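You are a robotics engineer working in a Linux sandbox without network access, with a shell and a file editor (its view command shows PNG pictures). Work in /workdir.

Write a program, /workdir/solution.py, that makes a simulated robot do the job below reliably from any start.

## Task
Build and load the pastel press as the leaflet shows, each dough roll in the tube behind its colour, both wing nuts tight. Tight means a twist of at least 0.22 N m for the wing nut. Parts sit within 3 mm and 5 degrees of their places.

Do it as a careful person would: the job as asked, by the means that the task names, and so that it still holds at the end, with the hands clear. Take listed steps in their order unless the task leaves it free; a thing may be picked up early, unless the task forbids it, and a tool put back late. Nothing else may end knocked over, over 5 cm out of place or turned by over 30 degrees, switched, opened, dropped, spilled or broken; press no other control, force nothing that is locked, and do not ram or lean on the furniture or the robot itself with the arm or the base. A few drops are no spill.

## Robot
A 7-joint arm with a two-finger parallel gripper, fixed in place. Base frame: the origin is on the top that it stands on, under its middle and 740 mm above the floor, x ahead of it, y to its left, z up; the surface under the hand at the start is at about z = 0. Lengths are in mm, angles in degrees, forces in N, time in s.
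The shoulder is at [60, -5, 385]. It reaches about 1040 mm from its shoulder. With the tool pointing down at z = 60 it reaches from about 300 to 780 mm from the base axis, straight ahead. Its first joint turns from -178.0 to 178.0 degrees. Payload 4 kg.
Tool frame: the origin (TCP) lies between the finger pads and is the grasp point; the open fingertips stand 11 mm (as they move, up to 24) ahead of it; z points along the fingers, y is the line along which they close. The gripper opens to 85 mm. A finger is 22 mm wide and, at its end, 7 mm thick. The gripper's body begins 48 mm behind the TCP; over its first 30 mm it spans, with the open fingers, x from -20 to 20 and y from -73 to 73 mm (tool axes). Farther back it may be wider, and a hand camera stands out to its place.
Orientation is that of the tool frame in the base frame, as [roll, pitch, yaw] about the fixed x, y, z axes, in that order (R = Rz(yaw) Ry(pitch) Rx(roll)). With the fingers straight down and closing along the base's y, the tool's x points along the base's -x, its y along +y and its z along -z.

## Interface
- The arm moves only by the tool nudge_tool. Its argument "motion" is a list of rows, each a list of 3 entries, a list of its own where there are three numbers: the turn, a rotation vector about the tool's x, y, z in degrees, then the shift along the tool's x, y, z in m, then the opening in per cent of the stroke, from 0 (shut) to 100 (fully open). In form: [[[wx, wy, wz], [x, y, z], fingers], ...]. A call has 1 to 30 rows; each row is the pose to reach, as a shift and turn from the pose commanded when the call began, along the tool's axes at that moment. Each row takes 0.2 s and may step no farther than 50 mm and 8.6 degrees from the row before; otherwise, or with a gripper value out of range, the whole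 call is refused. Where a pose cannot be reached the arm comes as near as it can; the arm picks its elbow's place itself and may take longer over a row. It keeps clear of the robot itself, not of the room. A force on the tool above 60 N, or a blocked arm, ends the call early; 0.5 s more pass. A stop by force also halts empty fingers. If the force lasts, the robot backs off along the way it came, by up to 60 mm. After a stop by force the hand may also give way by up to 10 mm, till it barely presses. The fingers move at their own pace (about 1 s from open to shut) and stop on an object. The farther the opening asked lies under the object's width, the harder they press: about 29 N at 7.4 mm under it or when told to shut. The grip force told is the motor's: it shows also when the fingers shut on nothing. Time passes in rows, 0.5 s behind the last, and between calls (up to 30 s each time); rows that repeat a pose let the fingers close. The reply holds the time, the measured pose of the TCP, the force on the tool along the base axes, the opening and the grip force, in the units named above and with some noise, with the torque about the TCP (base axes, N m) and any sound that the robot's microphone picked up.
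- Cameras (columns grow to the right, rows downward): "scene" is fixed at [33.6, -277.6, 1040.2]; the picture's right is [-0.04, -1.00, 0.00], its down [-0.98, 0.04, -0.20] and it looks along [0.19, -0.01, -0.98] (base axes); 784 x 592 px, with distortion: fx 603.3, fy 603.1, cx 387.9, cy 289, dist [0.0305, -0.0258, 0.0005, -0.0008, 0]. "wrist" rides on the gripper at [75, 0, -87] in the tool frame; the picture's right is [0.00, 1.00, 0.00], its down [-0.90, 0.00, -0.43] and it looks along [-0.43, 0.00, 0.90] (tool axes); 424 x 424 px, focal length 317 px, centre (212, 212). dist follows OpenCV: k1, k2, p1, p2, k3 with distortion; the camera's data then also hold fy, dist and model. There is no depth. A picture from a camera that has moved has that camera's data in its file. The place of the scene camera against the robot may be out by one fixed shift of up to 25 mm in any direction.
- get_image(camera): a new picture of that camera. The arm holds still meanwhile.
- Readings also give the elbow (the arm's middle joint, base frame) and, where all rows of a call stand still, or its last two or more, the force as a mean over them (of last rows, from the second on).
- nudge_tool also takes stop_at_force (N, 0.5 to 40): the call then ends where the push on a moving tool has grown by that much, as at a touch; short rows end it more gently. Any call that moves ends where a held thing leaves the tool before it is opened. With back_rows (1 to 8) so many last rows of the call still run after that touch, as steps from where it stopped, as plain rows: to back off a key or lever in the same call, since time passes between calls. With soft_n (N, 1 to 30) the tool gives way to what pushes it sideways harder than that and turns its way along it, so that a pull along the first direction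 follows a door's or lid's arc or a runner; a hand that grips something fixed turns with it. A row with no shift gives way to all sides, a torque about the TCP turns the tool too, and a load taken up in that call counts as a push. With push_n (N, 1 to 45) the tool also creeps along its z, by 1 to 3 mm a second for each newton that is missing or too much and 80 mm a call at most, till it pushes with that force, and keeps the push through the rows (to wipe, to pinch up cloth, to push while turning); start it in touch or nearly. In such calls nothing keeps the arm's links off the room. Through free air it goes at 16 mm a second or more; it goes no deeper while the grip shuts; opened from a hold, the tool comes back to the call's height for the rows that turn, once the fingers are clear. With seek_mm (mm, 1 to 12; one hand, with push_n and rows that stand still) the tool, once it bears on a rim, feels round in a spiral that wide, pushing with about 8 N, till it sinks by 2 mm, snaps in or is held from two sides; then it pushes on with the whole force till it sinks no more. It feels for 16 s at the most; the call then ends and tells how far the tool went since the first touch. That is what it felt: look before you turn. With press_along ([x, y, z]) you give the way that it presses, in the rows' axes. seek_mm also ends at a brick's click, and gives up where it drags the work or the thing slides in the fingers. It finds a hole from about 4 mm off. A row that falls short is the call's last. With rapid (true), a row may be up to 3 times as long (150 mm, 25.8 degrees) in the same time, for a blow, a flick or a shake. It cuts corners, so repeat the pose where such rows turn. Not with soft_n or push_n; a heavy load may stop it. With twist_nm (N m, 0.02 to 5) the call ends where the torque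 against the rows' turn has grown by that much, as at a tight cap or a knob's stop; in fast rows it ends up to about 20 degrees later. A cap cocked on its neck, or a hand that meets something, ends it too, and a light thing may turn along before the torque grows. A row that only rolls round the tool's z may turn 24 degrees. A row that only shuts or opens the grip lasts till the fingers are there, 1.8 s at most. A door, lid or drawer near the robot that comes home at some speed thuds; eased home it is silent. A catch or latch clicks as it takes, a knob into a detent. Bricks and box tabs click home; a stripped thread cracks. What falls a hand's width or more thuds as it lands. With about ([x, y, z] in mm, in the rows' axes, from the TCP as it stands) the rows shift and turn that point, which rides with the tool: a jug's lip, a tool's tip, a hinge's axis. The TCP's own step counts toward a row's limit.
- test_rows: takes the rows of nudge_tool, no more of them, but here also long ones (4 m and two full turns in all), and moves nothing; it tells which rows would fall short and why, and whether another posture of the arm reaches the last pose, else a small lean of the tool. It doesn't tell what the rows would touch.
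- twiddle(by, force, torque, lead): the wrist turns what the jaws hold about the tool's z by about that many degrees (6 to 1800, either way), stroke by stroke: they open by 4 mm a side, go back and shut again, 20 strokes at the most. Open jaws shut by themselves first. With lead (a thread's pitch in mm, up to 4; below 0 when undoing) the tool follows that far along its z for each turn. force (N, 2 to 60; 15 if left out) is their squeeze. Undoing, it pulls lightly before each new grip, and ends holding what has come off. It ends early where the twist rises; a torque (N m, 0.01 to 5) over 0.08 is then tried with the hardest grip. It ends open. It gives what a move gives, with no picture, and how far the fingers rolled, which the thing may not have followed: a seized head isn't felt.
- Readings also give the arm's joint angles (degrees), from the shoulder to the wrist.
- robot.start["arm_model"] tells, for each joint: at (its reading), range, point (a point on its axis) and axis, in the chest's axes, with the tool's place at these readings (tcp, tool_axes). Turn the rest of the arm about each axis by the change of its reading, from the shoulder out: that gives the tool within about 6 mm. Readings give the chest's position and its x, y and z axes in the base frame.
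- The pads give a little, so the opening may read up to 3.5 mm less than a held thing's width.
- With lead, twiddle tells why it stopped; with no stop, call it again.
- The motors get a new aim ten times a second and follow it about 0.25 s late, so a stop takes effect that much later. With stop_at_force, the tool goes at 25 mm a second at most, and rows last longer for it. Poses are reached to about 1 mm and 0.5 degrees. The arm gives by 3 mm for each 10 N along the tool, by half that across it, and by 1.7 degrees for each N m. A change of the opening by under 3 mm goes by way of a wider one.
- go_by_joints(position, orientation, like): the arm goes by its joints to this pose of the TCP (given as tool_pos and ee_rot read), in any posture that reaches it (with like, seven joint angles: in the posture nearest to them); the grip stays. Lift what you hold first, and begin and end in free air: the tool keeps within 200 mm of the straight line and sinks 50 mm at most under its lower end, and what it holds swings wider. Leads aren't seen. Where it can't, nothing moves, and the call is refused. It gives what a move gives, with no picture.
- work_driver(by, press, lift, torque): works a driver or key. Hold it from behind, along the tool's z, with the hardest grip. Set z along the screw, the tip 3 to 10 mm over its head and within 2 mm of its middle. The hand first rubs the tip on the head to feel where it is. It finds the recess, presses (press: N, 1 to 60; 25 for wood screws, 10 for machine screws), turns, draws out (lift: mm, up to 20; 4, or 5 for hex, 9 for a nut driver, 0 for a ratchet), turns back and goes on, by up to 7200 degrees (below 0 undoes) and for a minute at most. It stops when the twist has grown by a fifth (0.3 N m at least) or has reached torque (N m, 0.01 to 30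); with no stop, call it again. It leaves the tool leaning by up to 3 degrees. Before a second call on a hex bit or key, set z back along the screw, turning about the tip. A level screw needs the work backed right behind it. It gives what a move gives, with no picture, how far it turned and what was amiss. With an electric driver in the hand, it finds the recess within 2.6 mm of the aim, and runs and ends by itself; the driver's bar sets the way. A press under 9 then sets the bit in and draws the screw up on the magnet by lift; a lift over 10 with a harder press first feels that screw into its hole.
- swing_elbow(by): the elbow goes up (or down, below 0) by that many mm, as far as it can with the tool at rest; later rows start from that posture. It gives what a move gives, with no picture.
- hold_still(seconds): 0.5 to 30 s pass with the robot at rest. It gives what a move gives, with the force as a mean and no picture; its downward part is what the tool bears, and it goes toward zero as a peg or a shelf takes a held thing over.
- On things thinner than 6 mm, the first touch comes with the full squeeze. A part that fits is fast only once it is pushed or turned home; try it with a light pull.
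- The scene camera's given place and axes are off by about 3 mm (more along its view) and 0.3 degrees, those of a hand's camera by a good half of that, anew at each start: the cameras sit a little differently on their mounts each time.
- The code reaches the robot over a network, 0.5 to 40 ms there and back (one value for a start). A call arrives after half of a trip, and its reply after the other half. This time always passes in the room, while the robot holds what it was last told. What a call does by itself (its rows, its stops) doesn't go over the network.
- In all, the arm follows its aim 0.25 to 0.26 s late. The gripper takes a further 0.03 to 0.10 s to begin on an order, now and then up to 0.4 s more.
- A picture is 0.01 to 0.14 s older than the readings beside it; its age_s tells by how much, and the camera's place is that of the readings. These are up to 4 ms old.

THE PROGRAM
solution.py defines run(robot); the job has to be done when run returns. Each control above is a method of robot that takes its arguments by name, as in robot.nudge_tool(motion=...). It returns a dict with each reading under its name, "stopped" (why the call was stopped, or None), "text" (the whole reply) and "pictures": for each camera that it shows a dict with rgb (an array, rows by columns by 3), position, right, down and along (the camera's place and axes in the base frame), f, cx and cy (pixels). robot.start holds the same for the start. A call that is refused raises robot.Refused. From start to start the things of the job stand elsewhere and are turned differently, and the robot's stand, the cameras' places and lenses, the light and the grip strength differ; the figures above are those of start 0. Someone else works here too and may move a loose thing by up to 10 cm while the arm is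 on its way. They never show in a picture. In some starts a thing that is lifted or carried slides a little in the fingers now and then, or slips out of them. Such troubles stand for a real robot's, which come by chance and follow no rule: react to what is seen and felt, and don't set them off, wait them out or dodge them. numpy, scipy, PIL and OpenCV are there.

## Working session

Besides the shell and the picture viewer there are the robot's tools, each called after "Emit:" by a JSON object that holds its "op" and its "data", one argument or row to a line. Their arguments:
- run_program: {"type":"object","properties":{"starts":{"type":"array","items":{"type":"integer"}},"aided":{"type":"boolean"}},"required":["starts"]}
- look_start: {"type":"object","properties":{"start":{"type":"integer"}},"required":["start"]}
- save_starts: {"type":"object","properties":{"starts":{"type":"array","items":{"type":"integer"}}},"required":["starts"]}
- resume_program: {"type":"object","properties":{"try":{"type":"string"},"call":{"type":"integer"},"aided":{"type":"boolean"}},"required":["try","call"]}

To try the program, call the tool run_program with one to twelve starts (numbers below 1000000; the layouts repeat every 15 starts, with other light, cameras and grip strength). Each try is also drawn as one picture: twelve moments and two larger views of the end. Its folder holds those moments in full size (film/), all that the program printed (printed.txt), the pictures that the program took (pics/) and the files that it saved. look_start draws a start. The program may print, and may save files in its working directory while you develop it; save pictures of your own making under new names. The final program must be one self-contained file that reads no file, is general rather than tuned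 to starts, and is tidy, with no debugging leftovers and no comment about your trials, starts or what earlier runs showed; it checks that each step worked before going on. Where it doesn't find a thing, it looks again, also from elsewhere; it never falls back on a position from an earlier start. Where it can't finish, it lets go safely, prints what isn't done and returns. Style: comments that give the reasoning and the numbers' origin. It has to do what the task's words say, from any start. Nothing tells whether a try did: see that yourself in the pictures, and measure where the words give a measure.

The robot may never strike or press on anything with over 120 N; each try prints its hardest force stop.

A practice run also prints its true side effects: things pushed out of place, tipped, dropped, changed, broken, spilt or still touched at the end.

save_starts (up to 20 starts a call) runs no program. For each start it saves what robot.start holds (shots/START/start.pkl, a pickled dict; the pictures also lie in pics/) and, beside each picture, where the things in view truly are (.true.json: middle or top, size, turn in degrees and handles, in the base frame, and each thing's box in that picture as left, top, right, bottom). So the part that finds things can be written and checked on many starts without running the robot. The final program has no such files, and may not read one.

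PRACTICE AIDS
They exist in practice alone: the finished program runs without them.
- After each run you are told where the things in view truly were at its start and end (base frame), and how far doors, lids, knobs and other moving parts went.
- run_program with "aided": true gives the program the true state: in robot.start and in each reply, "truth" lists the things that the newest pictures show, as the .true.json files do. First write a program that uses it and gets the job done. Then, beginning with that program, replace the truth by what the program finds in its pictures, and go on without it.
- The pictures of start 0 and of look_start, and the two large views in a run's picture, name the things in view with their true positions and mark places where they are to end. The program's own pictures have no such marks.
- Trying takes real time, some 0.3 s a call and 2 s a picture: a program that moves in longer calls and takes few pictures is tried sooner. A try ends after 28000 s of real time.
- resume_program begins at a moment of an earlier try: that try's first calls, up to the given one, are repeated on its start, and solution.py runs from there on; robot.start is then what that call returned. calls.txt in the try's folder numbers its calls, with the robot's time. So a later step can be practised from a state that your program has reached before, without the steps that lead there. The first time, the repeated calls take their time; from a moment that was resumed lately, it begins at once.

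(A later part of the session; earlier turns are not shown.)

```bash
cd /workdir; cat src/60_finding.py
```

```text
# ---------------------------------------------------------------------------
# Finding: colours tell where a part may be, and its edges tell whether it is.
# ---------------------------------------------------------------------------

COLOURS = {BASE: ("green",), SLAB: ("white",), BLOCK: ("walnut",), BAR: ("steel",),
           TUBE: ("brass",), ROLL: DOUGH, RAM: ("black",), NUT: ("steel", "skylit")}
NUT_TOP = np.vstack([circle(0, 0, NUT_HEIGHT, r, 3)[0] for r in (7, 10)]
                    + [line((12 * side, 0, 20), (22 * side, 0, 22), 1)[0] for side in (-1, 1)])
NUT_SIDE = np.vstack([circle(x, z, 0, 3.5, 2)[0][:, (0, 2, 1)]
                      for x, z in ((-18, 18), (-14, 9), (0, 6), (14, 9), (18, 18))])
LABEL = box((-80, 80), (-9.5, 9.5), (-1, 1))    # the strip with the colour chips


def stance(model, rotation):
    """The pose in which the part, turned like that, rests on z = 0 with its middle over the origin."""
    T = rotation @ pose(-model.middle)
    return shift(0, 0, -apply(T, model.surface)[:, 2].min()) @ T


# The ways a part can rest, each with the turn about the vertical after which it looks the same.
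# A ram lies on its head's rim and its stem's end, 3.5 mm lower over 26 mm: 7.7 degrees.
STANCES = {model: [(stance(model, np.eye(4)), 0 if model.is_round else 180)] for model in COLOURS}
STANCES[TUBE].append((stance(TUBE, turn(Y, 90)), 180))
STANCES[ROLL].append((stance(ROLL, turn(Y, 90)), 180))
STANCES[RAM] += [(stance(RAM, turn(Y, 180)), 0), (stance(RAM, turn(Y, 82.3)), 360)]
# A nut lies on its hub's side, level or with a wing dipping by 15 degrees, or on both wings and the hub's rim.
STANCES[NUT] += [(stance(NUT, turn(Y, tilt) @ turn(Z, 90 + dip)), 360)
                 for tilt, dip in ((90, 0), (90, -15), (90, 15), (126, 0))]


def colours_of(thing):
    return (thing.colour,) if thing.colour else COLOURS[thing.model]


class Map:
    """A level grid of places, for pooling what several views show."""

    def __init__(self, T, x, y, step):
        self.T, self.step = T, step
        u, v = np.meshgrid(np.arange(*x, step), np.arange(*y, step))
        self.places = apply(T, np.dstack([u, v, 0 * u]))

    def cells(self, points):
        """Row and column of the places nearest to the points."""
        corner = apply(inverse(self.T), self.places[0, 0])
        return np.round((apply(inverse(self.T), points) - corner)[..., 1::-1] / self.step).astype(int)

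    def holds(self, point):
        cell = self.cells(point)
        return (cell >= 0).all() and (cell < self.places.shape[:2]).all()

    def pool(self, views, hidden, colours, z):
        """The mean likeness at that height over the views, and where any of them sees it.

        Views agree on a place only if it is in the thing, so this is about its cross-section.
        """
        total, count = np.zeros((2,) + self.places.shape[:2], np.float32)
        for view, mask in zip(views, hidden):
            pixels = view.project(self.places + z * Z)
            seen = view.inside(pixels) & (view.sample(pixels, mask) == 0)
            total += seen * view.sample(pixels, view.likeness(colours))
            count += seen
        return total / np.maximum(count, 1), count > 0

    def match(self, layers, yaws, count):
        """The best places and yaws for a pattern: [(picture, solid, weight in it, weight round it)]."""
        reach = int((max(np.linalg.norm(s.T[:2, 3]) + np.hypot(*s.half[:2]) for _, s, _, _ in layers) + 15) / self.step)
        u, v = np.meshgrid(*[np.arange(-reach, reach + 1) * self.step] * 2)
        best, turned = np.zeros((2,) + self.places.shape[:2])
        for yaw in yaws:
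            score = 0
            for picture, solid, inside, around in layers:
                grid = apply(turn(Z, -yaw), np.dstack([u, v, 0 * u])) + solid.T[2, 3] * Z
                distance = solid.distance(grid)
                inner, ring = distance < 0, (distance > 3) & (distance < 15)
                kernel = inside * inner / inner.sum() + around * ring / ring.sum()
                score += cv2.filter2D(picture, -1, kernel.astype(np.float32), borderType=cv2.BORDER_CONSTANT)
            best, turned = np.maximum(best, score), np.where(score > best, yaw, turned)
        peaks = np.argwhere((best == ndimage.maximum_filter(best, int(20 / self.step) | 1)) & (best > 0.15))
        peaks = sorted(map(tuple, peaks), key=lambda i: -best[i])[:count]
        return [flat_pose(*self.places[i][:2], 0, heading(self.T[:3, 0]) + turned[i]) for i in peaks]


def find_board(views):
    """The pose of the wooden board on the green table, or None."""
    grid = Map(np.eye(4), (-700, 1100), (-1000, 1000), 8)
    hidden = [view.cover(view.hand + STAND) for view in views]
    wood, green = (grid.pool(views, hidden, colours, BOARD_TOP)[0] for colours in (WOODS, ("green",)))
    found = []
    # The floor is of wood too, but has no green round it. What is hidden counts neither way.
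    for T in grid.match([(wood, BOARD.solids[0], 0.7, -1), (green, BOARD.solids[0], -0.3, 0.5)], range(0, 180, 2), 5):
        T = fit(views, BOARD, T, (15, 15, 0.01, 0.01, 0.01, 2), STAND, (12, 8, 5, 3, 2, 1.5))
        inner, outer = (apply(T, BOARD.points * (1 + s / 380, 1 + s / 115, 1)) for s in (-8, 8))
        borders = [v.sample(v.project(inner), v.likeness(WOODS)) * v.sample(v.project(outer), v.likeness(("green",)))
                   * v.sees(outer) for v in views]
        found.append((np.max(borders, 0).mean(), T))
    share, T = max(found, key=lambda entry: entry[0], default=(0, None))
    if share < 0.4:
        return None
    # Its y is to point away from the robot, to the leaflets.
    return T if apply(inverse(T), (0, 0, 0))[1] < 0 else T @ turn(Z, 180)


def colour_match(views, thing, others):
    """How well the part's colour fills its outline and stays within it, up to 1."""
    fill, spill = [], []
    for view in views:
        own = view.cover(thing.solids())
        if own.any():
            likeness = view.likeness(colours_of(thing))
            pixels = np.argwhere(cv2.erode(own, np.ones((3, 3))))
            pixels = pixels[::len(pixels) // 600 + 1]
            far = view.eye + 2000 * view.ray(pixels[:, ::-1])
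            front = np.max([solid.crossing(far, view.eye) for solid in thing.solids()], 0)
            fill.append(likeness[tuple(pixels[view.sees(far + front[:, None] * (view.eye - far), others)].T)])
            ring = cv2.dilate(own, np.ones((13, 13))) > cv2.dilate(own, np.ones((5, 5)))
            ring &= cv2.dilate(view.cover(view.hand + others), np.ones((3, 3))) == 0
            # Round a part there is table or wood, unlike round the drawings on the leaflets.
            spill.append(np.maximum(likeness, 0.5 * (1 - view.likeness(GROUND)))[ring])
    if not fill:
        return 0.0
    fill, spill = (np.concatenate(part).sum() / (sum(map(len, part)) + 10) for part in (fill, spill))
    # The base is the table's colour.
    return fill - (0 if thing.model is BASE else spill)


class Finder:
    """Finds parts in views, given what is known of the room."""

    def __init__(self, room):
        self.room = room

    def others(self, thing):
        return STAND + self.room.solids(thing, self.room.board, self.room.rack)

    def facing(self, views, thing):
        """The views that show some of the thing."""
        points = apply(thing.T, thing.model.surface[::7])
        return [v for v in views if v.sees(points, STAND).mean() > 0.25]

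    def underside(self, thing):
        """The thing's lowest points, and the levels of what lies under them."""
        points = apply(thing.T, thing.model.surface)
        if thing.model.is_long:
            low = points[thing.model.surface[:, 2] < 0.5]
        else:
            low = points[points[:, 2] < points[:, 2].min() + 1.5]
        return low, np.full(len(low), BOARD_TOP) if self.room.in_rack(thing) else self.room.levels(low, thing)

    def rested(self, thing):
        """The thing's pose set on what lies under it, and how far from that it may be."""
        if thing.is_propped:
            return thing.T, (6, 6, 6, 10, 10, 10)
        levels = self.underside(thing)[1]
        if thing.model.is_long and (np.ptp(levels) > 1 or thing.model is BASE):
            return thing.T, (6, 6, 3, 4, 4, 6)
        x, y, z = thing.T[2, :3]        # the way up in the part; x y tells which of a nut's wings dips
        rest = min((R for R, _ in STANCES[thing.model]),
                   key=lambda R: abs(R[2, 2] - z) + abs(R[2, 0] * R[2, 1] - x * y))
        along = thing.T @ inverse(rest)
        T = flat_pose(*thing.middle[:2], np.median(levels), heading(along[:3, 0])) @ rest
        # Only a lying part can well bridge two levels.
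        bridging = np.ptp(levels) > 1 and abs(T[2, 2]) < 0.9
        spin = 0.01 if thing.model.is_round and abs(T[2, 2]) > 0.9 else 10     # it can't be seen then
        return T, (6, 6, 3, 8, 8, spin) if bridging else (6, 6, 0.4, 0.05, 0.05, spin)

    def leanings(self, model, seed):
        """The poses in which a long part may rest there: flat, or tipped over an edge under it."""
        low, levels = self.underside(Thing(model, seed))
        low = np.c_[low[:, :2] - seed[:2, 3], np.ones(len(low))]
        downhill = unit(-(levels - levels.mean()) @ low[:, :2])
        poses = []
        # Its underside is the plane over all these levels that is lowest at its weight, which is
        # tried 8 mm to either side as its place is not sure yet.
        for weight in (-8 * downhill, 8 * downhill):
            gx, gy, z = optimize.linprog([*weight, 1], -low, -levels, bounds=[(-0.5, 0.5)] * 2 + [(0, 99)]).x
            T = pose((*seed[:2, 3], z)) @ turn(np.degrees(np.arctan([gy, -gx, 0]))) @ pose(axes=seed[:3, :3])
            if not poses or np.abs(T - poses[0]).max() > 0.05:
                poses.append(T)
        return poses

    def refine(self, views, thing, reaches=(5, 3, 2, 1.5, 1.5)):
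        """Fits the thing to the views; gives how well it then matches them, up to 1."""
        others = self.others(thing)
        for stage in (reaches[:-2], reaches[-2:]):
            T, spread = self.rested(thing)
            if len(views) == 1:
                spread = np.minimum(spread, (6, 6, 1, 0.3, 0.3, 10))    # one view tells little of height and tilt
            thing.T = fit(views, thing.model, T, spread, others + self.room.rack_top(thing), stage)
        return self.score(views, thing)

    def score(self, views, thing):
        others = self.others(thing)
        edges = support(views, thing.model, thing.T, others + self.room.rack_top(thing))[0]
        return edges * np.sqrt(max(colour_match(views, thing, others), 0))

    def seeds(self, views, model, colours, grid, count):
        """Rough level poses where these colours lie in the model's shape."""
        hidden = [cv2.dilate(v.cover(v.hand + self.others(None)), np.ones((5, 5))) for v in views]
        if model is BASE:
            label, chips = (grid.pool(views, hidden, c, PLATE_TOP + 5)[0] for c in (DOUGH, DOUGH[:3]))
            labels = grid.match([(label, LABEL, 0.6, -0.6), (chips, LABEL, 1, -1.5)], range(0, 180, 3), count)
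            return [T @ turn(Z, flip) @ shift(0, -CHIP_Y, 0) for T in labels for flip in (0, 180)]
        ground, seen = grid.pool(views, hidden, GROUND, BOARD_TOP)
        if model.is_long:
            picture, body = grid.pool(views, hidden, colours, model.size[2])[0], model.solids[0]
            return grid.match([(picture, body, 1, -1), (seen - ground, body, 0, -0.4)], range(0, 180, 3), count)
        # Whichever way a small part rests on the table, board or rack, one of these heights cuts it.
        picture = np.max([grid.pool(views, hidden, colours, z)[0] for z in (12, 20, 30)], 0)
        disc = cylinder(10, (-1, 1))
        spots = grid.match([(picture, disc, 1, -0.7), (seen - ground, disc, 0, -0.6)], [0], count)
        if model in (TUBE, ROLL):
            holes = [self.room.rack.T @ shift(x, RACK_ROWS[model.name], -BOARD_TOP) for x in RACK_COLUMNS]
            spots += [T for T in holes if grid.holds(T[:3, 3])]
        if model is NUT:
            side = box((-20, 20), (-9, 9), (-1, 1))
            layers = [(picture, side, 0.5, -0.5), (seen - ground, side, 0.5, -0.5), (ground, side, 0, 0.5)]
            lying = (pose(T[:3, 3]) for T in grid.match(layers, range(0, 180, 30), count))
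            spots += [T for T in lying if all(np.linalg.norm((T - U)[:2, 3]) > 9 for U in spots)]
        return spots

    def blots(self, views, model, colour, grid, count):
        """Things of that model and colour, put wherever the views agree on its colour, on the press too."""
        thing, heights = Thing(model, None, colour), np.arange(12, TUBE_TOP + 12, 9)
        hidden = [cv2.dilate(v.cover(v.hand + self.confusing(thing)), np.ones((3, 3))) for v in views]
        layers = np.array([grid.pool(views, hidden, colours_of(thing), z)[0] for z in heights])
        layers[heights > 50] *= np.linalg.norm(grid.places - self.room.press[0].T[:3, 3], axis=2) < 130
        ground, seen = grid.pool(views, hidden, GROUND, BOARD_TOP)
        body, yaws = (model.solids[0], range(0, 180, 6)) if model.is_long else (cylinder(9, (-1, 1)), [0])
        for T in grid.match([(layers.max(0), body, 1, -0.7), (seen - ground, body, 0, -0.6)], yaws, count):
            row, column = np.maximum(grid.cells(T[:3, 3]) - 2, 0)
            # One view alone agrees with itself at any height; then the lowest is taken.
            z = heights[np.argmax(layers[:, row:row + 5, column:column + 5].mean((1, 2)) - 0.001 * heights)]
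            yield Thing(model, shift(0, 0, z) @ T @ pose(-model.middle), colour)

    def confusing(self, thing):
        """The solids whose colours might pass for a fallen thing's: all but the plain ones it may lie on."""
        base = self.room.press[0]
        plain = [t for t in self.room.things if t.model in (BOARD, RACK, BASE, BLOCK) and t.model is not thing.model]
        label = LABEL.moved(base.T @ shift(0, CHIP_Y, PLATE_TOP))
        return STAND + self.room.solids(thing, *plain) + base.solids()[-2:] + [label]

    @staticmethod
    def colour_maps(views, colours, hiding):
        """For each view: 2 where it shows these colours, 0 where it shows the ground, 0.6 where it is hidden."""
        hidden = [cv2.dilate(v.cover(v.hand + hiding), np.ones((3, 3))) for v in views]
        # A part's shaded sides may have lost their colour, but they aren't table or wood either.
        return [np.where(mask, 0.6, v.likeness(colours) + 1 - v.likeness(GROUND)) for v, mask in zip(views, hidden)]

    def centred(self, views, maps, model, seed, rest, yaws):
        """The pose near the seed at which a small part, resting like that, is fullest of its colour."""
        offsets = np.array([(x, y, 0) for x in range(-14, 15, 2) for y in range(-14, 15, 2)])
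        start = self.rested(Thing(model, seed @ rest))[0]
        points = model.surface[::len(model.surface) // 90 + 1]
        if model is NUT:
            # Only what faces up looks like steel; the rest mirrors what the nut lies on.
            points = NUT_TOP if rest[2, 2] > 0.9 else NUT_SIDE
        best = -1, start
        for yaw in yaws:
            T = moved_about(start, seed[:3, 3], np.r_[0, 0, 0, 0, 0, yaw])
            pixels = [v.project(apply(T, points) + offsets[:, None]) for v in views]
            fill = sum(np.where(v.inside(p), v.sample(p, m), 0.6).mean(1) for v, p, m in zip(views, pixels, maps))
            if fill.max() > best[0]:
                best = fill.max(), pose(offsets[fill.argmax()]) @ T
        return best[1]

    def restings(self, views, thing, seed):
        """Rough poses near the seed for each way in which a small part can rest."""
        maps = self.colour_maps(views, colours_of(thing), self.others(thing))
        # A lying ram's outline is nearly as full with its ends swapped, so each half turn gives a pose.
        return [self.centred(views, maps, thing.model, seed, rest, range(period or 1)[half:half + 180:12])
                for rest, period in STANCES[thing.model] for half in range(0, period or 1, 180)]

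    def slants(self, views, thing):
        """Rough poses of a thing that may lie any way, the best first: its outlines are slid over its colour."""
        model, middle = thing.model, thing.middle
        offsets, windows = np.array(list(product(range(-20, 21, 2), repeat=3))), []
        for view, picture in zip(views, self.colour_maps(views, colours_of(thing), self.confusing(thing))):
            centre, scale = view.project(middle), view.focal[0] / np.linalg.norm(middle - view.eye)
            side, wider = (2 * int((model.radius + more) * scale) + 1 for more in (3, 35))
            picture = cv2.getRectSubPix(picture - 0.6, (wider, wider), tuple(centre))
            windows.append((view, tuple(centre), side, picture, view.project(middle + offsets) - centre + wider // 2))
        # A flat part comes down on its face, if not level; only a ram has two different ends.
        steepest, poses = 180 if model is RAM else 90 if model.is_round else 30, []
        for yaw, tilt in product(range(0, 360, 15), range(0, steepest + 1, 15)):
            T, covered = pose(middle) @ turn(Z, yaw) @ turn(Y, tilt) @ pose(-model.middle), 0
            for view, centre, side, picture, pixels in windows:
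                outline = view.cover([solid.moved(T) for solid in model.solids]).astype(np.float32)
                kernel = cv2.getRectSubPix(outline, (side, side), centre)
                covered += view.sample(pixels, cv2.filter2D(picture, -1, kernel))
            poses.append((covered.max(), pose(offsets[covered.argmax()]) @ T))
        return [T for _, T in sorted(poses, key=lambda entry: -entry[0])]

    def refine_freely(self, views, thing):
        """Like refine, but the thing counts as propped if it fits clearly better at some slant."""
        best, tried, starts = (self.refine(views, thing), thing.T, thing.is_propped), [], []
        for T in self.slants(views, thing):
            length = T[:3, 2 if thing.model.is_round else 0]
            if len(tried) < 8 and all(angle_between(length, other) > 12 for other in tried):
                tried.append(length)
                starts.append((T, True))
        if thing.model is NUT:
            starts += product(self.restings(views, thing, pose(thing.middle * (1, 1, 0))), (False, True))
        for thing.T, thing.is_propped in starts:
            score = self.refine(views, thing, (7, 5, 3, 2, 1.5, 1.5)) - 0.08 * thing.is_propped
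            best = max(best, (score, thing.T, thing.is_propped), key=lambda entry: entry[0])
        score, thing.T, thing.is_propped = best
        return score

    def candidates(self, views, model, colour, grid, count):
        """Things of that model and colour as the views show them, with their scores, the best first."""
        wanted, found = Thing(model, None, colour), []
        for seed in self.seeds(views, model, colours_of(wanted), grid, count):
            showing = self.facing(views, Thing(model, seed))
            if not showing:
                continue
            poses = self.leanings(model, seed) if model.is_long else self.restings(showing, wanted, seed)
            things = [Thing(model, T, colour) for T in poses]
            tried = [(self.refine(showing, thing, (7, 5, 3, 2, 1.5, 1.5)), thing) for thing in things]
            score, thing = max(tried, key=lambda entry: entry[0])
            # A chance likeness seldom falls on one of the rack's holes, but an empty one is as black as a ram.
            found.append((score * (1.7 if model is not RAM and self.room.in_rack(thing) else 1), thing))
        return sorted(found, key=lambda entry: -entry[0])
```

```bash
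cd /workdir; cat src/10_geometry.py src/20_models.py
```

```text
import math
from functools import lru_cache
from itertools import islice, product

import cv2
import numpy as np
from scipy import ndimage, optimize
from scipy.spatial.transform import Rotation

# ---------------------------------------------------------------------------
# Geometry. Lengths are in mm, angles in degrees; a pose is a 4 x 4 matrix.
# ---------------------------------------------------------------------------

X, Y, Z = np.eye(3)


def unit(v):
    return v / np.maximum(np.linalg.norm(v, axis=-1, keepdims=True), 1e-9)


def pose(place=(0, 0, 0), axes=None):
    T = np.eye(4)
    T[:3, 3] = place
    if axes is not None:
        T[:3, :3] = axes
    return T


def shift(x, y, z):
    return pose((x, y, z))


def turn(axis, degrees=1.0):
    """The pose that turns by degrees times the length of axis."""
    return pose(axes=cv2.Rodrigues(np.radians(np.asarray(axis, float) * degrees))[0])


def turn_vector(T):
    return Rotation.from_matrix(T[:3, :3]).as_rotvec(degrees=True)


def inverse(T):
    return np.linalg.inv(T)


def apply(T, points):
    return np.asarray(points, float) @ T[:3, :3].T + T[:3, 3]


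def heading(v):
    return math.degrees(math.atan2(v[1], v[0]))


def angle_between(a, b):
    return math.degrees(math.acos(max(-1, min(a @ b / math.sqrt((a @ a) * (b @ b)), 1))))


def flat_pose(x, y, z, yaw):
    return shift(x, y, z) @ turn(Z, yaw)


def difference(A, B):
    """Shift and turn from pose A to pose B, in A's axes."""
    D = inverse(A) @ B
    return D[:3, 3], turn_vector(D)


def apart(A, B):
    """How far two poses differ at most, in mm or degrees."""
    return np.abs(np.r_[difference(A, B)]).max()


def between(A, B, share):
    move, rotation = difference(A, B)
    return A @ pose(move * share) @ turn(rotation, share)


class Solid:
    """A box, or a cylinder along its own z, given by its middle and half sizes."""

    def __init__(self, T, half, is_round):
        self.T, self.half, self.is_round = T, np.array(half, float), is_round
        self.radius = np.sqrt(self.half @ self.half)

    def moved(self, T):
        return Solid(T @ self.T, self.half, self.is_round)

    def distance(self, points):
        """Signed distance of the points from the surface, below 0 inside."""
        p = (points - self.T[:3, 3]) @ self.T[:3, :3]
        x, y, z = (np.abs(p[..., i]) for i in range(3))
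        beyond = [np.hypot(x, y) - self.half[0]] if self.is_round else [x - self.half[0], y - self.half[1]]
        beyond = np.array(beyond + [z - self.half[2]])
        return np.sqrt(np.square(np.maximum(beyond, 0)).sum(0)) + np.minimum(beyond.max(0), 0)

    def crossing(self, points, eye, grow=0.0):
        """Where the lines from the points (0) to the eye (1) leave the solid, grown by that much; 0 if they miss it."""
        p = (points - self.T[:3, 3]) @ self.T[:3, :3]
        d = (eye - points) @ self.T[:3, :3]
        d[np.abs(d) < 1e-9] = 1e-9
        half = self.half + grow
        a, b = (-half - p) / d, (half - p) / d
        enter, leave = np.minimum(a, b), np.maximum(a, b)
        if self.is_round:
            dd = (d[:, :2] ** 2).sum(1)
            mid = -(p[:, :2] * d[:, :2]).sum(1) / dd
            square = mid ** 2 - ((p[:, :2] ** 2).sum(1) - half[0] ** 2) / dd
            width = np.where(square > 0, np.sqrt(np.abs(square)), -1)
            enter[:, :2], leave[:, :2] = (mid - width)[:, None], (mid + width)[:, None]
        leave = np.minimum(leave.min(1), 1)
        return leave * (np.maximum(enter.max(1), 0) < leave)

    def outline(self):
        """Few points that span the solid: a long one gets rings of them all along."""
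        ring = circle(0, 0, 0, 1, 0.4)[0][:, :2] if self.is_round else [(1, 1), (1, -1), (-1, 1), (-1, -1)]
        levels = np.linspace(-1, 1, int(self.half[2] / 25) + 2)
        return apply(self.T, np.c_[np.tile(ring, (len(levels), 1)), levels.repeat(len(ring))] * self.half)

    def surface(self, step):
        """Points on the surface, about a step apart."""
        ticks = [np.linspace(-h, h, int(np.ceil(2 * h / step)) + 1) for h in self.half]
        if self.is_round:
            r = self.half[0]
            rings = [(r, z) for z in ticks[2]]
            rings += [(s, z) for s in np.arange(0, r - step / 2, step) for z in ticks[2][[0, -1]]]
            p = np.vstack([circle(0, 0, z, s, step)[0] for s, z in rings])
        else:
            p = np.stack(np.meshgrid(*ticks), -1).reshape(-1, 3)
            p = p[(np.abs(p) > self.half - 1e-6).any(1)]
        return apply(self.T, p)


def box(x, y, z):
    """A box from its ranges along the three axes."""
    low, high = np.sort([x, y, z]).T
    return Solid(pose((low + high) / 2), (high - low) / 2, False)


def cylinder(radius, z, x=0, y=0):
    return Solid(shift(x, y, (z[0] + z[1]) / 2), (radius, radius, abs(z[1] - z[0]) / 2), True)


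def line(a, b, step=3.0):
    """Points and tangents along a straight edge; its corners are left out."""
    a, b = np.array(a, float), np.array(b, float)
    n = max(int(np.linalg.norm(b - a) / step), 1)
    return a + np.outer((np.arange(n) + 0.5) / n, b - a), np.tile(unit(b - a), (n, 1))


def circle(x, y, z, radius, step=1.6):
    n = max(int(2 * np.pi * radius / step), 8)
    a = np.arange(n) * 2 * np.pi / n
    c, s = np.cos(a), np.sin(a)
    return np.c_[x + radius * c, y + radius * s, np.full(n, z)], np.c_[-s, c, np.zeros(n)]


def join(curves):
    return tuple(np.vstack(part) for part in zip(*curves))


def rectangle(x, y, z, corner=0.0, step=3.0):
    """The four sides of a level rectangle, less its rounded corners."""
    return join([line((x[0] + corner, v, z), (x[1] - corner, v, z), step) for v in y]
                + [line((u, y[0] + corner, z), (u, y[1] - corner, z), step) for u in x])


def box_edges(x, y, z, corner=1.0, step=3.0):
    return join([rectangle(x, y, h, corner, step) for h in z]
                + [line((u, v, z[0]), (u, v, z[1]), step) for u in x for v in y])


# ---------------------------------------------------------------------------
# The parts, as measured in close hand-camera pictures. Each one's origin is in
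# the middle of its underside, with x along its length.
# ---------------------------------------------------------------------------

BOARD_TOP = 8.0
PLATE_TOP = 18.0                      # of the press base
SLAB_TOP = PLATE_TOP + 16.0
BLOCK_TOP = SLAB_TOP + 22.0
TUBE_TOP = SLAB_TOP + 55.0
ROLL_TOP = SLAB_TOP + 38.0
RAM_TOP = ROLL_TOP + 40.0
BAR_TOP = RAM_TOP + 16.0
STUD_TOP = 140.0
STUDS = (-92.0, 92.0)
BORES = (-54.0, -18.0, 18.0, 54.0)    # of the block; the colour chips lie in front of them
CHIP_Y = -43.5
NUT_HEIGHT = 12.0                     # of its hub
PITCH = 1.5                           # the studs are M10
RACK_COLUMNS = (-78.0, -26.0, 26.0, 78.0)
RACK_ROWS = {"roll": -58.0, "ram": 0.0, "tube": 58.0}
RACK_TOP = 10.0
RACK_PLACE = shift(255, -20, BOARD_TOP)    # the rack is fixed to the board


class Model:
    """A part's solids, the edges that it shows, and the cylinders whose outline it shows."""

    def __init__(self, name, solids, edges, outlined=(), rounded=(), sunken=(), flats=(), is_round=False):
        self.name, self.solids, self.outlined, self.is_round = name, solids, outlined, is_round
        # A rounded edge shows only as an outline, where just one of its faces is seen: (curve, their normals).
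        self.rounded = rounded
        # An edge at the foot of a chamfer is seen through the face that it lies in: (curve, that face's z).
        self.sunken = sunken
        # A thin plate's outline is clear only within 45 degrees of its face: (curve, that face's normal).
        self.flats = flats
        self.points, self.tangents = join(edges)
        self.surface = np.vstack([s.surface(max(4.0, s.half.max() / 12)) for s in solids])
        self.middle = (self.surface.min(0) + self.surface.max(0)) / 2
        self.size = np.ptp(self.surface, axis=0)
        self.radius = np.linalg.norm(self.surface - self.middle, axis=1).max()
        self.is_long = self.radius > 40     # true of the flat parts, which others may lie on

    def contour(self, eye):
        """Edge points and tangents for an eye at that place in the part's frame."""
        curves = [(self.points, self.tangents)]
        for (points, tangents), side, top in self.rounded:
            outline = ((eye - points) * side).sum(1) * ((eye - points) @ top) < 0
            curves.append((points[outline], tangents[outline]))
        for (points, tangents), face in self.sunken:
            if (eye[2] - face) / (face - points[0, 2]) > 20:
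                curves.append((points + (eye - points) * (face - points[0, 2]) / (eye[2] - points[0, 2]), tangents))
        curves += [curve for curve, normal in self.flats if angle_between(eye - self.middle, normal) < 45]
        for c in self.outlined:
            middle, (r, _, h) = c.T[:3, 3], c.half
            to_eye = (eye - middle) * (1, 1, 0)
            near = r / np.linalg.norm(to_eye)
            if near < 0.9:
                e = unit(to_eye)
                for side in (-1, 1):
                    p = middle + r * (near * e + side * np.sqrt(1 - near ** 2) * np.cross(Z, e))
                    curves.append(line(p - h * Z, p + h * Z, 2.0))
        return join(curves)


def plank(name, length, width, height, holes=()):
    ranges = (-length / 2, length / 2), (-width / 2, width / 2), (0, height)
    rims = [circle(x, 0, height, r) for x, r in holes]
    return Model(name, [box(*ranges)], [box_edges(*ranges)] + rims)


def make_base():
    # The plate's edges are rounded: its outline runs 4 mm over its foot and 2 mm under its top.
    plate = (-110, 110), (-55, 55), (4, PLATE_TOP - 2)
    studs = [cylinder(5, (PLATE_TOP, STUD_TOP - 1), x) for x in STUDS]
    threads = [cylinder(5, (104, STUD_TOP - 1), x) for x in STUDS]
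    rim = box((-80, 80), (-30, 30), (PLATE_TOP - 2, PLATE_TOP + 4))
    label = PLATE_TOP + 0.3
    edges = [rectangle(*plate[:2], 4, corner=4)]
    edges += [line((x, -52, label), (x, -35, label), 2) for x in (-80.3, 80.3)]
    edges += [rectangle((x - 14.2, x + 14.2), (CHIP_Y - 8, CHIP_Y + 8), label, 4, 2) for x in BORES]
    edges += [circle(x, 0, STUD_TOP, 4.0, 0.8) for x in STUDS]
    rounded = [(line((-106, 55 * s, 16), (106, 55 * s, 16)), s * Y, Z) for s in (-1, 1)]
    rounded += [(line((110 * s, -51, 16), (110 * s, 51, 16)), s * X, Z) for s in (-1, 1)]
    core = box((-106, 106), (-51, 51), (0, PLATE_TOP))
    return Model("base", [core, box(*plate), rim] + studs, edges, threads, rounded)


def make_rack():
    body = (-105, 105), (-85, 85), (0, RACK_TOP)
    holes = [circle(x, RACK_ROWS["ram"], RACK_TOP, 8.5, 1.0) for x in RACK_COLUMNS]
    return Model("rack", [box(*body)], [rectangle(*body[:2], RACK_TOP, 2, 5)] + holes)


def make_turned(name, steps, rims, rounded_rims=(), sunken_rims=()):
    solids = [cylinder(r, z) for r, z in steps]
    rounded = [(circle(0, 0, z, r), circle(0, 0, 0, r)[0], Z) for r, z in rounded_rims]
    sunken = [(circle(0, 0, z, r), face) for r, z, face in sunken_rims]
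    return Model(name, solids, [circle(0, 0, z, r) for r, z in rims], solids, rounded, sunken, is_round=True)


def make_nut():
    hub = cylinder(11, (0, NUT_HEIGHT))
    wings = [box((side * 10, side * 24), (-2.5, 2.5), (4, 24)) for side in (-1, 1)]
    edges = [circle(0, 0, NUT_HEIGHT, 11, 1.2), circle(0, 0, 0, 11), circle(0, 0, NUT_HEIGHT, 5, 1.0)]
    edges += [line((side * 14, y, 21), (side * 22, y, 21), 1.2) for side in (-1, 1) for y in (-2.5, 2.5)]
    corners = (11, 2.6), (14.5, 3), (23, 13), (23.7, 18), (21.5, 23.5), (14.5, 23.7), (9.3, 13)
    flats = [(line((side * a[0], y, a[1]), (side * b[0], y, b[1]), 1.2), y * Y)
             for side in (-1, 1) for y in (-2.5, 2.5) for a, b in zip(corners, corners[1:])]
    return Model("wing nut", [hub] + wings, edges, [hub], flats=flats)


BOARD = Model("board", [box((-380, 380), (-115, 115), (0, BOARD_TOP))],
              [rectangle((-380, 380), (-115, 115), BOARD_TOP, 2, 8)])
RACK = make_rack()
BASE = make_base()
SLAB = plank("slab", 150, 50, 16)
BLOCK = plank("block", 212, 44, 22, [(x, 11.5) for x in BORES] + [(x, 5.5) for x in STUDS])
BAR = plank("bar", 212, 30, 16, [(x, 5.6) for x in STUDS])
TUBE = make_turned("tube", [(11, (0, 55))], [(11, 0), (10.9, 54.8)], sunken_rims=[(7.9, 53.9, 55), (7.9, 1.1, 0)])
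ROLL = make_turned("roll", [(7.5, (0, 38))], [(7.3, 0)], [(7.3, 38)])
RAM = make_turned("ram", [(7.5, (0, 26)), (11, (26, 40))], [(7.3, 0), (11, 26), (10.8, 40)])
NUT = make_nut()


class Group:
    """Things that move as one, in the frame of the first. It can be fitted like a model."""

    def __init__(self, things):
        self.members = [(t.model, inverse(things[0].T) @ t.T) for t in things]
        self.solids = [s.moved(T) for model, T in self.members for s in model.solids]
        self.middle = things[0].model.middle

    def contour(self, eye):
        curves = [(T, model.contour(apply(inverse(T), eye))) for model, T in self.members]
        return join([(apply(T, points), tangents @ T[:3, :3].T) for T, (points, tangents) in curves])


class Thing:
    """A part of the job and where it is believed to be."""

    def __init__(self, model, T, colour=None):
        self.model, self.T, self.colour = model, T, colour
        self.is_propped = False     # in a hole or on other parts, so that it may lie any way

    def __str__(self):
        return f"{self.colour} {self.model.name}" if self.colour else self.model.name

    @property
    def middle(self):
        return apply(self.T, self.model.middle)

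    def solids(self):
        return [s.moved(self.T) for s in self.model.solids]


# ---------------------------------------------------------------------------
# The hand, in the tool frame, from the data sheet and side views of it.
# ---------------------------------------------------------------------------

STROKE = 85.0
PAD_HALF = 11.0
# The hand camera's place and axes (right, down, along): it looks in by 25.5 degrees.
MOUNT = shift(75, 0, -87.4) @ turn(Y, -25.5) @ turn(Z, 90)


def fingertip(opening):
    """How far the tips stand ahead of the TCP: they swing on links 57 mm long."""
    return np.sqrt(57.2 ** 2 - (opening / 2 - 5.2) ** 2) - 32.6


def finger_solids(opening):
    tip, y = fingertip(opening), opening / 2
    pads = [box((-PAD_HALF, PAD_HALF), (s * y, s * (y + 7)), (tip - 38, tip)) for s in (-1, 1)]
    backs = [box((-8, 8), (s * (y + 7), s * (y + 13.5)), (tip - 38, tip - 6)) for s in (-1, 1)]
    return pads + backs


def body_solids(opening):
    tip, y = fingertip(opening), opening / 2
    links = []
    for s in (-1, 1):
        links += [box((-17.5, 17.5), (s * y, s * (y + 15)), (tip - 52, tip - 38)),
                  box((-14, 14), (s * y, s * (y + 32)), (tip - 62, tip - 41)),
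                  box((-14, 14), (0, s * max(y + 32, 56)), (tip - 82, tip - 62)),
                  box((-14, 14), (0, s * max(y + 32, 67)), (-92, tip - 82))]
    camera = Solid(MOUNT @ shift(0, 0, -13), (13, 13, 12), False)
    return links + [box((-20, 20), (-42, 42), (-101, -48)), cylinder(39, (-300, -101)),
                    box((-54, -30), (-19, 19), (-119, -82)), camera, box((37, 70), (-6, 6), (-126, -104)),
                    box((33, 78), (-46, 46), (-165, -139)), cylinder(55, (-360, -230))]


def hand_in_view(tool, opening):
    """The parts of the hand that its camera can see: the fingers, their links and the palm."""
    return [s.moved(tool) for s in finger_solids(opening) + body_solids(opening)[:9]]
```

```bash
cd /workdir; cat src/75_gripping.py
```

```text
# ---------------------------------------------------------------------------
# Gripping: which grip lets the hand take a part here and leave it there.
# ---------------------------------------------------------------------------

HOVER = 65.0            # this far back from a grip, the part is in the middle of the picture
LIFT = 28.0             # takes any part clear of the rack, or of what it leans on
# Costs of grips count about one for each degree that the hand leans at both ends of the way.
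EASY = 60.0
DETOUR = 25.0           # setting a part down on the way to change the grip
AT_EASE = 450.0         # this far from the shoulder, the hand can lean most freely
GENTLY = 4.5            # a squeeze of about 12 N, which doesn't dent the dough


class Face:
    """Where the pads bear on a part: either side of it along y, on a patch of its x and z.

    The fingers stay over floor, to clear the table and the part's seat, and off a range of z in
    which the part is wider. They are asked to close by squeeze more than the width. The patch may
    lie off the part's middle by any of the offsets. A face across the part has a frame of its own,
    and on a skew one the pads bear that far to either side of the middle.
    """

    def __init__(self, width, half, z, floor, squeeze=8.0, offsets=(0,), wider=None, frame=np.eye(4), skew=0):
        self.width, self.floor, self.squeeze, self.offsets, self.frame = width, floor, squeeze, offsets, frame
        self.middle = np.array([0, 0, np.mean(z)])
        self.patches = [self.points(half, (z[0] + 0.5, z[1] - 0.5)) + side * skew * X for side in (-1, 1)]
        self.shunned = self.points(PAD_HALF - 2, wider) if wider else np.zeros((0, 3))

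    @staticmethod
    def points(half, z):
        return np.stack(np.meshgrid(np.linspace(-half, half, 7), [0], np.linspace(*z, 12)), -1).reshape(-1, 3)

    def grip(self, tilt, floors):
        """The tool's pose, leaning by tilt, that has most of the patch on the pads, and that share."""
        tip, axes = fingertip(self.width), turn(Y, 180 - tilt)[:3, :3]
        spots = np.array([(x, 0, tip - depth) for depth in range(2, 15) for x in range(-8, 9, 2)])
        origins = self.middle - spots @ axes.T
        one, other, shunned = ((np.abs(p[..., 0]) < PAD_HALF + 0.5) & (p[..., 2] < tip) for p in
                               ((points - origins[:, None]) @ axes for points in self.patches + [self.shunned]))
        shares = np.minimum(one.mean(1), other.mean(1)) * ~shunned.any(1)
        corners = origins[:, None] + np.array([(-PAD_HALF, 0, tip), (PAD_HALF, 0, tip)]) @ axes.T
        for up, level in floors:
            shares *= (apply(self.frame, corners) @ up).min(1) >= level
        best = np.argmax(shares - 0.004 * np.abs(spots[:, 0]) + 0.002 * spots[:, 2])
        return self.frame @ pose(origins[best], axes), shares[best]


def ends(model, squeeze=8.0):
    """The face by which a lying round part is taken from end to end."""
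    length = model.size[2]
    return Face(length, 5, (-5, 5), 2, squeeze, frame=shift(0, 0, length / 2) @ turn(X, 90))


# A nut can be taken from tip to tip, with the pads upright even where a wing dips.
WING_TIPS = [Face(47, 2.5 if dip else 5, (12, 20), 1.2, frame=turn(Z, 90 + dip), skew=0.27 * dip)
             for dip in (0, -15, 15)]
# A part goes into the press held by its first face. The others only get it out of a corner.
FACES = {
    SLAB: [Face(50, 11, (5, 16), 5.5, offsets=range(-60, 61, 15))],
    BLOCK: [Face(44, 11, (4, 22), 4, offsets=range(-72, 73, 18))],
    BAR: [Face(30, 11, (3, 16), 3, offsets=range(-72, 73, 18))],
    TUBE: [Face(22, 2, (36, 55), 28), Face(22, 2, (18, 37), 3), ends(TUBE)],
    ROLL: [Face(15, 2, (20, 38), 18, GENTLY), Face(15, 2, (10, 28), 3, GENTLY), ends(ROLL, GENTLY)],
    RAM: [Face(22, 2, (26, 40), 20), Face(15, 2, (3, 21), 3, wider=(23.5, 42)), ends(RAM)],
    NUT: [Face(22, 2, (1, NUT_HEIGHT), 2.5), Face(5, 4, (14, 23), 13.5, squeeze=5, offsets=(-20, 20)), *WING_TIPS],
}


def twins(model, T):
    """Poses in which a part fills the same space; a lying one keeps its y level."""
    if not model.is_round:
        both = [T, T @ turn(Z, 180)]
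        return both if model is not NUT or T[2, 2] > 0.9 else [min(both, key=lambda U: U[2, 1])]
    if abs(T[2, 2]) > 0.9:
        return [T @ turn(Z, spin) for spin in range(0, 360, 15)]
    T = T @ turn(Z, heading(-T[2, :2]))
    return [T] if model is RAM else [T, T @ shift(0, 0, model.size[2]) @ turn(X, 180)]


def releases(model, face, T):
    """Poses in which a part may be let go so as to end at T.

    A nut that is being stood up may still be tipped by 33 degrees on its rim: up to 50 it rocks upright.
    """
    rims = (-11, 11) if face in WING_TIPS and T[2, 2] > 0.9 else ()
    poses = twins(model, T)
    return poses + [U @ shift(0, y, 0) @ turn(X, -3 * y) @ shift(0, -y, 0) for U in poses for y in rims]


def handy_stances(model):
    """The ways in which a part is set down on purpose: upright or on its side, never on its head."""
    return [(rest, period) for rest, period in STANCES[model] if rest[2, 2] > -0.5][:2]


class Seat:
    """Where a part is to go: at an offset from a holder, into which it slides for the last entry mm.

    It is let go drop mm short of there. A seat in the press has the part that belongs in it, and
    may have a hidden part as its floor.
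    """

    def __init__(self, holder, offset, model=None, entry=0.0, drop=0.0, colour=None, floor=None):
        self.holder, self.offset, self.entry, self.drop, self.floor = holder, offset, entry, drop, floor
        self.part = model and Thing(model, self.T, colour)

    @property
    def T(self):
        return self.holder.T @ self.offset

    def raised(self, height):
        """The motion that takes the part from its seat to that height over it."""
        return pose(self.holder.T[:3, 2] * height)


class Grip:
    """A way to take a part: the part's pose, the tool's pose in it, and how far to open for it."""

    def __init__(self, face, T, G, opening):
        self.face, self.T, self.G, self.opening = face, T, G, opening


class Planner:
    def __init__(self, arm, room):
        self.arm, self.room = arm, room
        self.memory = {}        # of costs, while nothing in the room changes
        self.failed = []        # poses of the tool at which a grip came to nothing

    def remembered(self, cost, thing, face, tool, G, *more):
        key = cost, thing, tool.round(3).tobytes(), G.round(3).tobytes()
        if key not in self.memory:
            self.memory[key] = cost(thing, face, tool, G, *more)
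        return self.memory[key]

    def strain(self, T):
        """A cost for leaning, for a slanting view, and for joints near their limits."""
        lean = angle_between(T[:3, 2], -Z)
        slack = self.room.kinematics.slack(T) if lean < 62 else 0
        if slack <= 0:
            return np.inf
        return 0.6 * lean + 0.2 * angle_between(T[:3, :3] @ MOUNT[:3, 2], -Z) + 0.6 * max(20 - slack, 0)

    def crowding(self, tool, load, *but):
        """A cost for things close beside the hand; what is just under the fingers doesn't count."""
        # The leaflets' places are only known to a centimetre.
        leaflets = self.room.clutter.distance(apply(tool, load.points.reshape(-1, 3))).min()
        return 3 * max(9 - self.room.gap(shift(0, 0, 7) @ tool, load, *but), 0) + 3 * max(16 - leaflets, 0)

    def pick_cost(self, thing, face, tool, G):
        """The cost of gripping with the tool there, and the opening to come with."""
        room, carried = self.room, Load(face.width, thing, G)
        lifted = [shift(0, 0, height) @ tool for height in (0, LIFT / 2, LIFT)]
        if room.free(lifted, Load(face.width), 0.8, thing):
            approach = [tool @ shift(0, 0, -back) for back in (0, 10, 24, 42, HOVER)]
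            for play, cost in ((7.0, 0), (3.5, 8)):
                load = Load(face.width + 2 * play)
                if (room.free(approach, load, 1.5) and room.way_up(approach[-1], load)
                        and room.way_up(lifted[-1], carried)):
                    cost += sum(max(30 - apart(tool, T), 0) for T in self.failed)
                    return cost + self.crowding(tool, load, thing), face.width + 2 * play
        return np.inf, None

    def place_cost(self, thing, face, tool, G, seat):
        """The cost of leaving the thing in its seat with the tool there."""
        room, opened = self.room, Load(face.width + 9)
        descent = [seat.raised(height) @ tool for height in np.linspace(seat.drop, seat.entry + LIFT, 6)]
        retreat = [descent[0] @ shift(0, 0, -back) for back in (0, 10, 24, 45)]
        if (room.free(descent, Load(face.width), 0.8, thing) and room.free(retreat, opened, 0.8, thing)
                and room.way_up(descent[-1], Load(face.width, thing, G)) and room.way_up(retreat[-1], opened)):
            return self.crowding(descent[0], opened, thing)
        return np.inf

    def best_place(self, thing, face, G, seat, limit=np.inf):
        """The best twin of the seated pose for that grip, as (cost, turn from the seat), if under the limit."""
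        best = limit, None
        # A leaning hand feels its way into a seat less well than an upright one.
        options = [(1.5 * self.strain(seat.raised(seat.drop) @ T @ G), T) for T in releases(thing.model, face, seat.T)]
        for cost, T in sorted(options, key=lambda option: option[0]):
            if cost >= best[0]:
                break
            cost += self.remembered(self.place_cost, thing, face, T @ G, G, seat)
            if cost < best[0]:
                best = cost, inverse(seat.T) @ T
        return best

    def grips(self, model, face, stances, rough):
        """Grips that keep the fingers off the ground in these poses of the part, with their costs."""
        floors = []
        for T in stances:
            up = twins(model, T)[0][2, :3]
            floor = min(face.floor, 3.5) if rough and model.is_long else face.floor
            floors.append((Z, floor) if up[2] > 0.9 else (up, (model.surface @ up).min() + min(floor, 2)))
        may_lie = model.is_round or model is NUT and stances[0][2, 2] < 0.9
        tilts = (0, 10, 20, 30, 38, 45, 52, 65, 80, 90, 105, 120, 130, 140, 150, 180) if may_lie else range(-48, 49, 8)
        # Just to be moved, a flat part may be taken with the pads a little askew on its sides.
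        rolls = (0, -6, 6, -10, 10) if rough and model.is_long else (0,)
        for tilt in tilts:
            known = []
            # On uneven ground the fingers have to stay higher.
            for more in (0, 2.5, 5):
                G, share = face.grip(tilt, [(up, level + more) for up, level in floors])
                if share < (0.75 if face in WING_TIPS[1:] else 0.4) or any(np.allclose(G, other) for other in known):
                    continue
                known.append(G)
                for offset, roll, flip in product(face.offsets, rolls[:1 if more else None],
                                                  (0, 180) if may_lie and tilt % 180 else (0,)):
                    askew = shift(offset, 0, 3.5 + face.width / 2 * np.sin(np.radians(abs(roll)))) @ turn(X, roll)
                    H = askew @ shift(0, 0, -3.5) @ G @ turn(Z, flip)
                    blind = not rough and not self.shows_slip(model, H)
                    yield 25 * (1 - share) + more + 0.35 * abs(offset) + 5 * abs(roll) + 30 * blind, H

    def shows_slip(self, model, G):
        """Whether the camera sees an end or a hole of the part in that grip, which tell how far it slid."""
        camera = Camera(G @ MOUNT, self.arm.lens.focal, self.arm.lens.centre, self.arm.lens.size)
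        points = model.points[(np.abs(model.tangents[:, 0]) < 0.7) & (model.points[:, 2] > model.size[2] - 1)]
        # The fingers and the palm hide what lies beyond the grip.
        ahead = apply(inverse(G), points)[:, 0] > -PAD_HALF
        return not model.is_long or (ahead & camera.inside(camera.project(points), 15)).sum() >= 8

    def plan(self, thing, seat, limit=np.inf):
        """The best grip to take the thing to the seat with, as (cost, grip), if under the limit."""
        model, rough = thing.model, seat.holder is self.room.board
        best, poses, options = (limit, None), twins(model, thing.T), []
        for rank, face in enumerate(FACES[model][:None if rough else 1]):
            goals = releases(model, face, seat.raised(seat.drop) @ seat.T)
            for cost, G in self.grips(model, face, (thing.T, seat.T), rough):
                cost += 20 * (rank > 1)     # the last resort
                # A nut is turned about the tool's own axis.
                if cost < limit and (rough or model is not NUT or G[2, 2] < -0.9999):
                    least = 1.5 * min(self.strain(T @ G) for T in goals)
                    if cost + least < limit:
                        picks = sorted(((self.strain(T @ G), T) for T in poses), key=lambda pick: pick[0])
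                        options.append((cost + least + picks[0][0], cost, least, face, G, picks))
        for bound, cost, least, face, G, picks in sorted(options, key=lambda option: option[0]):
            if bound >= best[0]:
                break
            placing = None
            for strain, T in picks:
                if cost + strain + (placing or least) >= best[0]:
                    break
                picking, opening = self.remembered(self.pick_cost, thing, face, T @ G, G)
                if opening:
                    placing = placing or self.best_place(thing, face, G, seat)[0]
                    total = cost + strain + picking + placing
                    total += 0.01 * np.abs(self.room.kinematics.joints(T @ G) - self.arm.joints).max()
                    if total < best[0]:
                        best = total, Grip(face, T, G, opening)
        return best

    def spots(self, thing, rest, period, shunned=None):
        """Roomy seats on the bare table or board, well away from the shunned thing, the handiest first."""
        room, model = self.room, thing.model
        places = Map(room.board.T, (-520, 521), (-280, 121), 20).places.reshape(-1, 3)
        if shunned:
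            away = np.linalg.norm((places - shunned.middle)[:, :2], axis=1)
            places = places[away > shunned.model.radius + model.radius + 70]
        solids = room.fixed[:len(STAND)] + room.fixed[-1:] + room.solids(thing, room.board)
        free = np.min([s.distance(places * (1, 1, 0) + z * Z) for s in solids for z in (14, 80)], 0)
        out = np.linalg.norm((places - room.kinematics.shoulder)[:, :2], axis=1)
        way = np.linalg.norm(places - thing.middle, axis=1)
        costs = np.abs(out - AT_EASE) + 0.15 * way - 2 * np.minimum(free, model.radius + 70)
        taken = []
        for place in places[np.argsort(costs)[:300]]:
            if len(taken) < 5 and all(np.linalg.norm(place - other) > 70 for other in taken):
                seats = []
                for yaw in range(0, period or 1, 30):
                    T = flat_pose(*place[:2], 0, heading(place) + yaw) @ rest
                    points = apply(T, model.surface)
                    rim = np.vstack([points + apply(turn(Z, a), 12 * X) for a in range(0, 360, 90)])
                    levels = room.levels(rim, thing)
                    points += levels.max() * Z
                    if (np.ptp(levels) < 0.5 and levels.max() < BOARD_TOP + 2 and room.clutter.is_bare(rim).all()
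                            and min(s.distance(points).min() for s in solids) > 25):
                        seats.append(Seat(room.board, inverse(room.board.T) @ shift(0, 0, levels.mean()) @ T))
                taken += [place] * bool(seats)
                yield from seats

    def onward(self, thing, stop, seat, limit):
        """The cost of going on from a stop to the seat; a part that lies there may be stood up first."""
        here, thing.T = thing.T, stop.T
        cost = self.plan(thing, seat, limit)[0]
        if abs(stop.T[2, 2]) < 0.9:
            cost = min(cost, self.detour(thing, seat, STANCES[thing.model][0], cost)[0])
        thing.T = here
        return cost

    def detour(self, thing, seat, stance, limit):
        """The best stop on the table in that stance, as (cost, grip, stop), if under the limit."""
        best = limit, None, None
        for n, stop in enumerate(self.spots(thing, *stance)):
            if best[0] < DETOUR + EASY and best[1] or best[0] < np.inf and n >= 6:
                break
            # Setting a part down on the table asks for no precision, so that leg counts less.
            first, grip = self.plan(thing, stop, (best[0] - DETOUR) / 0.3)
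            if grip:
                first = DETOUR + 0.3 * first
                cost = first + self.onward(thing, stop, seat, best[0] - first)
                if cost < best[0] - 1:
                    best = cost, grip, stop
        return best

    def choose(self, thing, seat):
        """(cost, grip, where to): the seat, or a stop on the table where the grip can be changed."""
        self.memory = {}
        best = *self.plan(thing, seat), seat
        # The wrist turns a part over by a quarter at a time, so a ram on its head is laid down first.
        for stance in handy_stances(thing.model):
            if best[0] > EASY and best[2] is seat:
                best = min(best, self.detour(thing, seat, stance, best[0]), key=lambda option: option[0])
        return best

    def aside(self, thing, hindered):
        """(grip, stop) for taking a thing out of the way of another, or (None, None)."""
        self.memory, best = {}, (np.inf, None, None)
        for stance in handy_stances(thing.model):
            if not best[1]:
                for stop in islice(self.spots(thing, *stance, hindered), 12):
                    cost, grip = self.plan(thing, stop, best[0] - 5)
                    if grip:
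                        best = cost, grip, stop
        return best[1:]

    def neighbour(self, thing, seat):
        """(part, grip, stop) for clearing away a part that leaves the hand no room at the thing, or None."""
        room, points = self.room, apply(thing.T, thing.model.surface)
        gaps = {t: min(s.distance(points).min() for s in t.solids()) for t in room.loose() if t is not thing}
        near = sorted((t for t in gaps if gaps[t] < 60), key=gaps.get)
        things, room.things = room.things, [t for t in room.things if t not in near]
        would_help = near and self.choose(thing, seat)[1]
        room.things = things
        moves = ((t, *self.aside(t, thing)) for t in near if would_help)
        return next((move for move in moves if move[1]), None)
```

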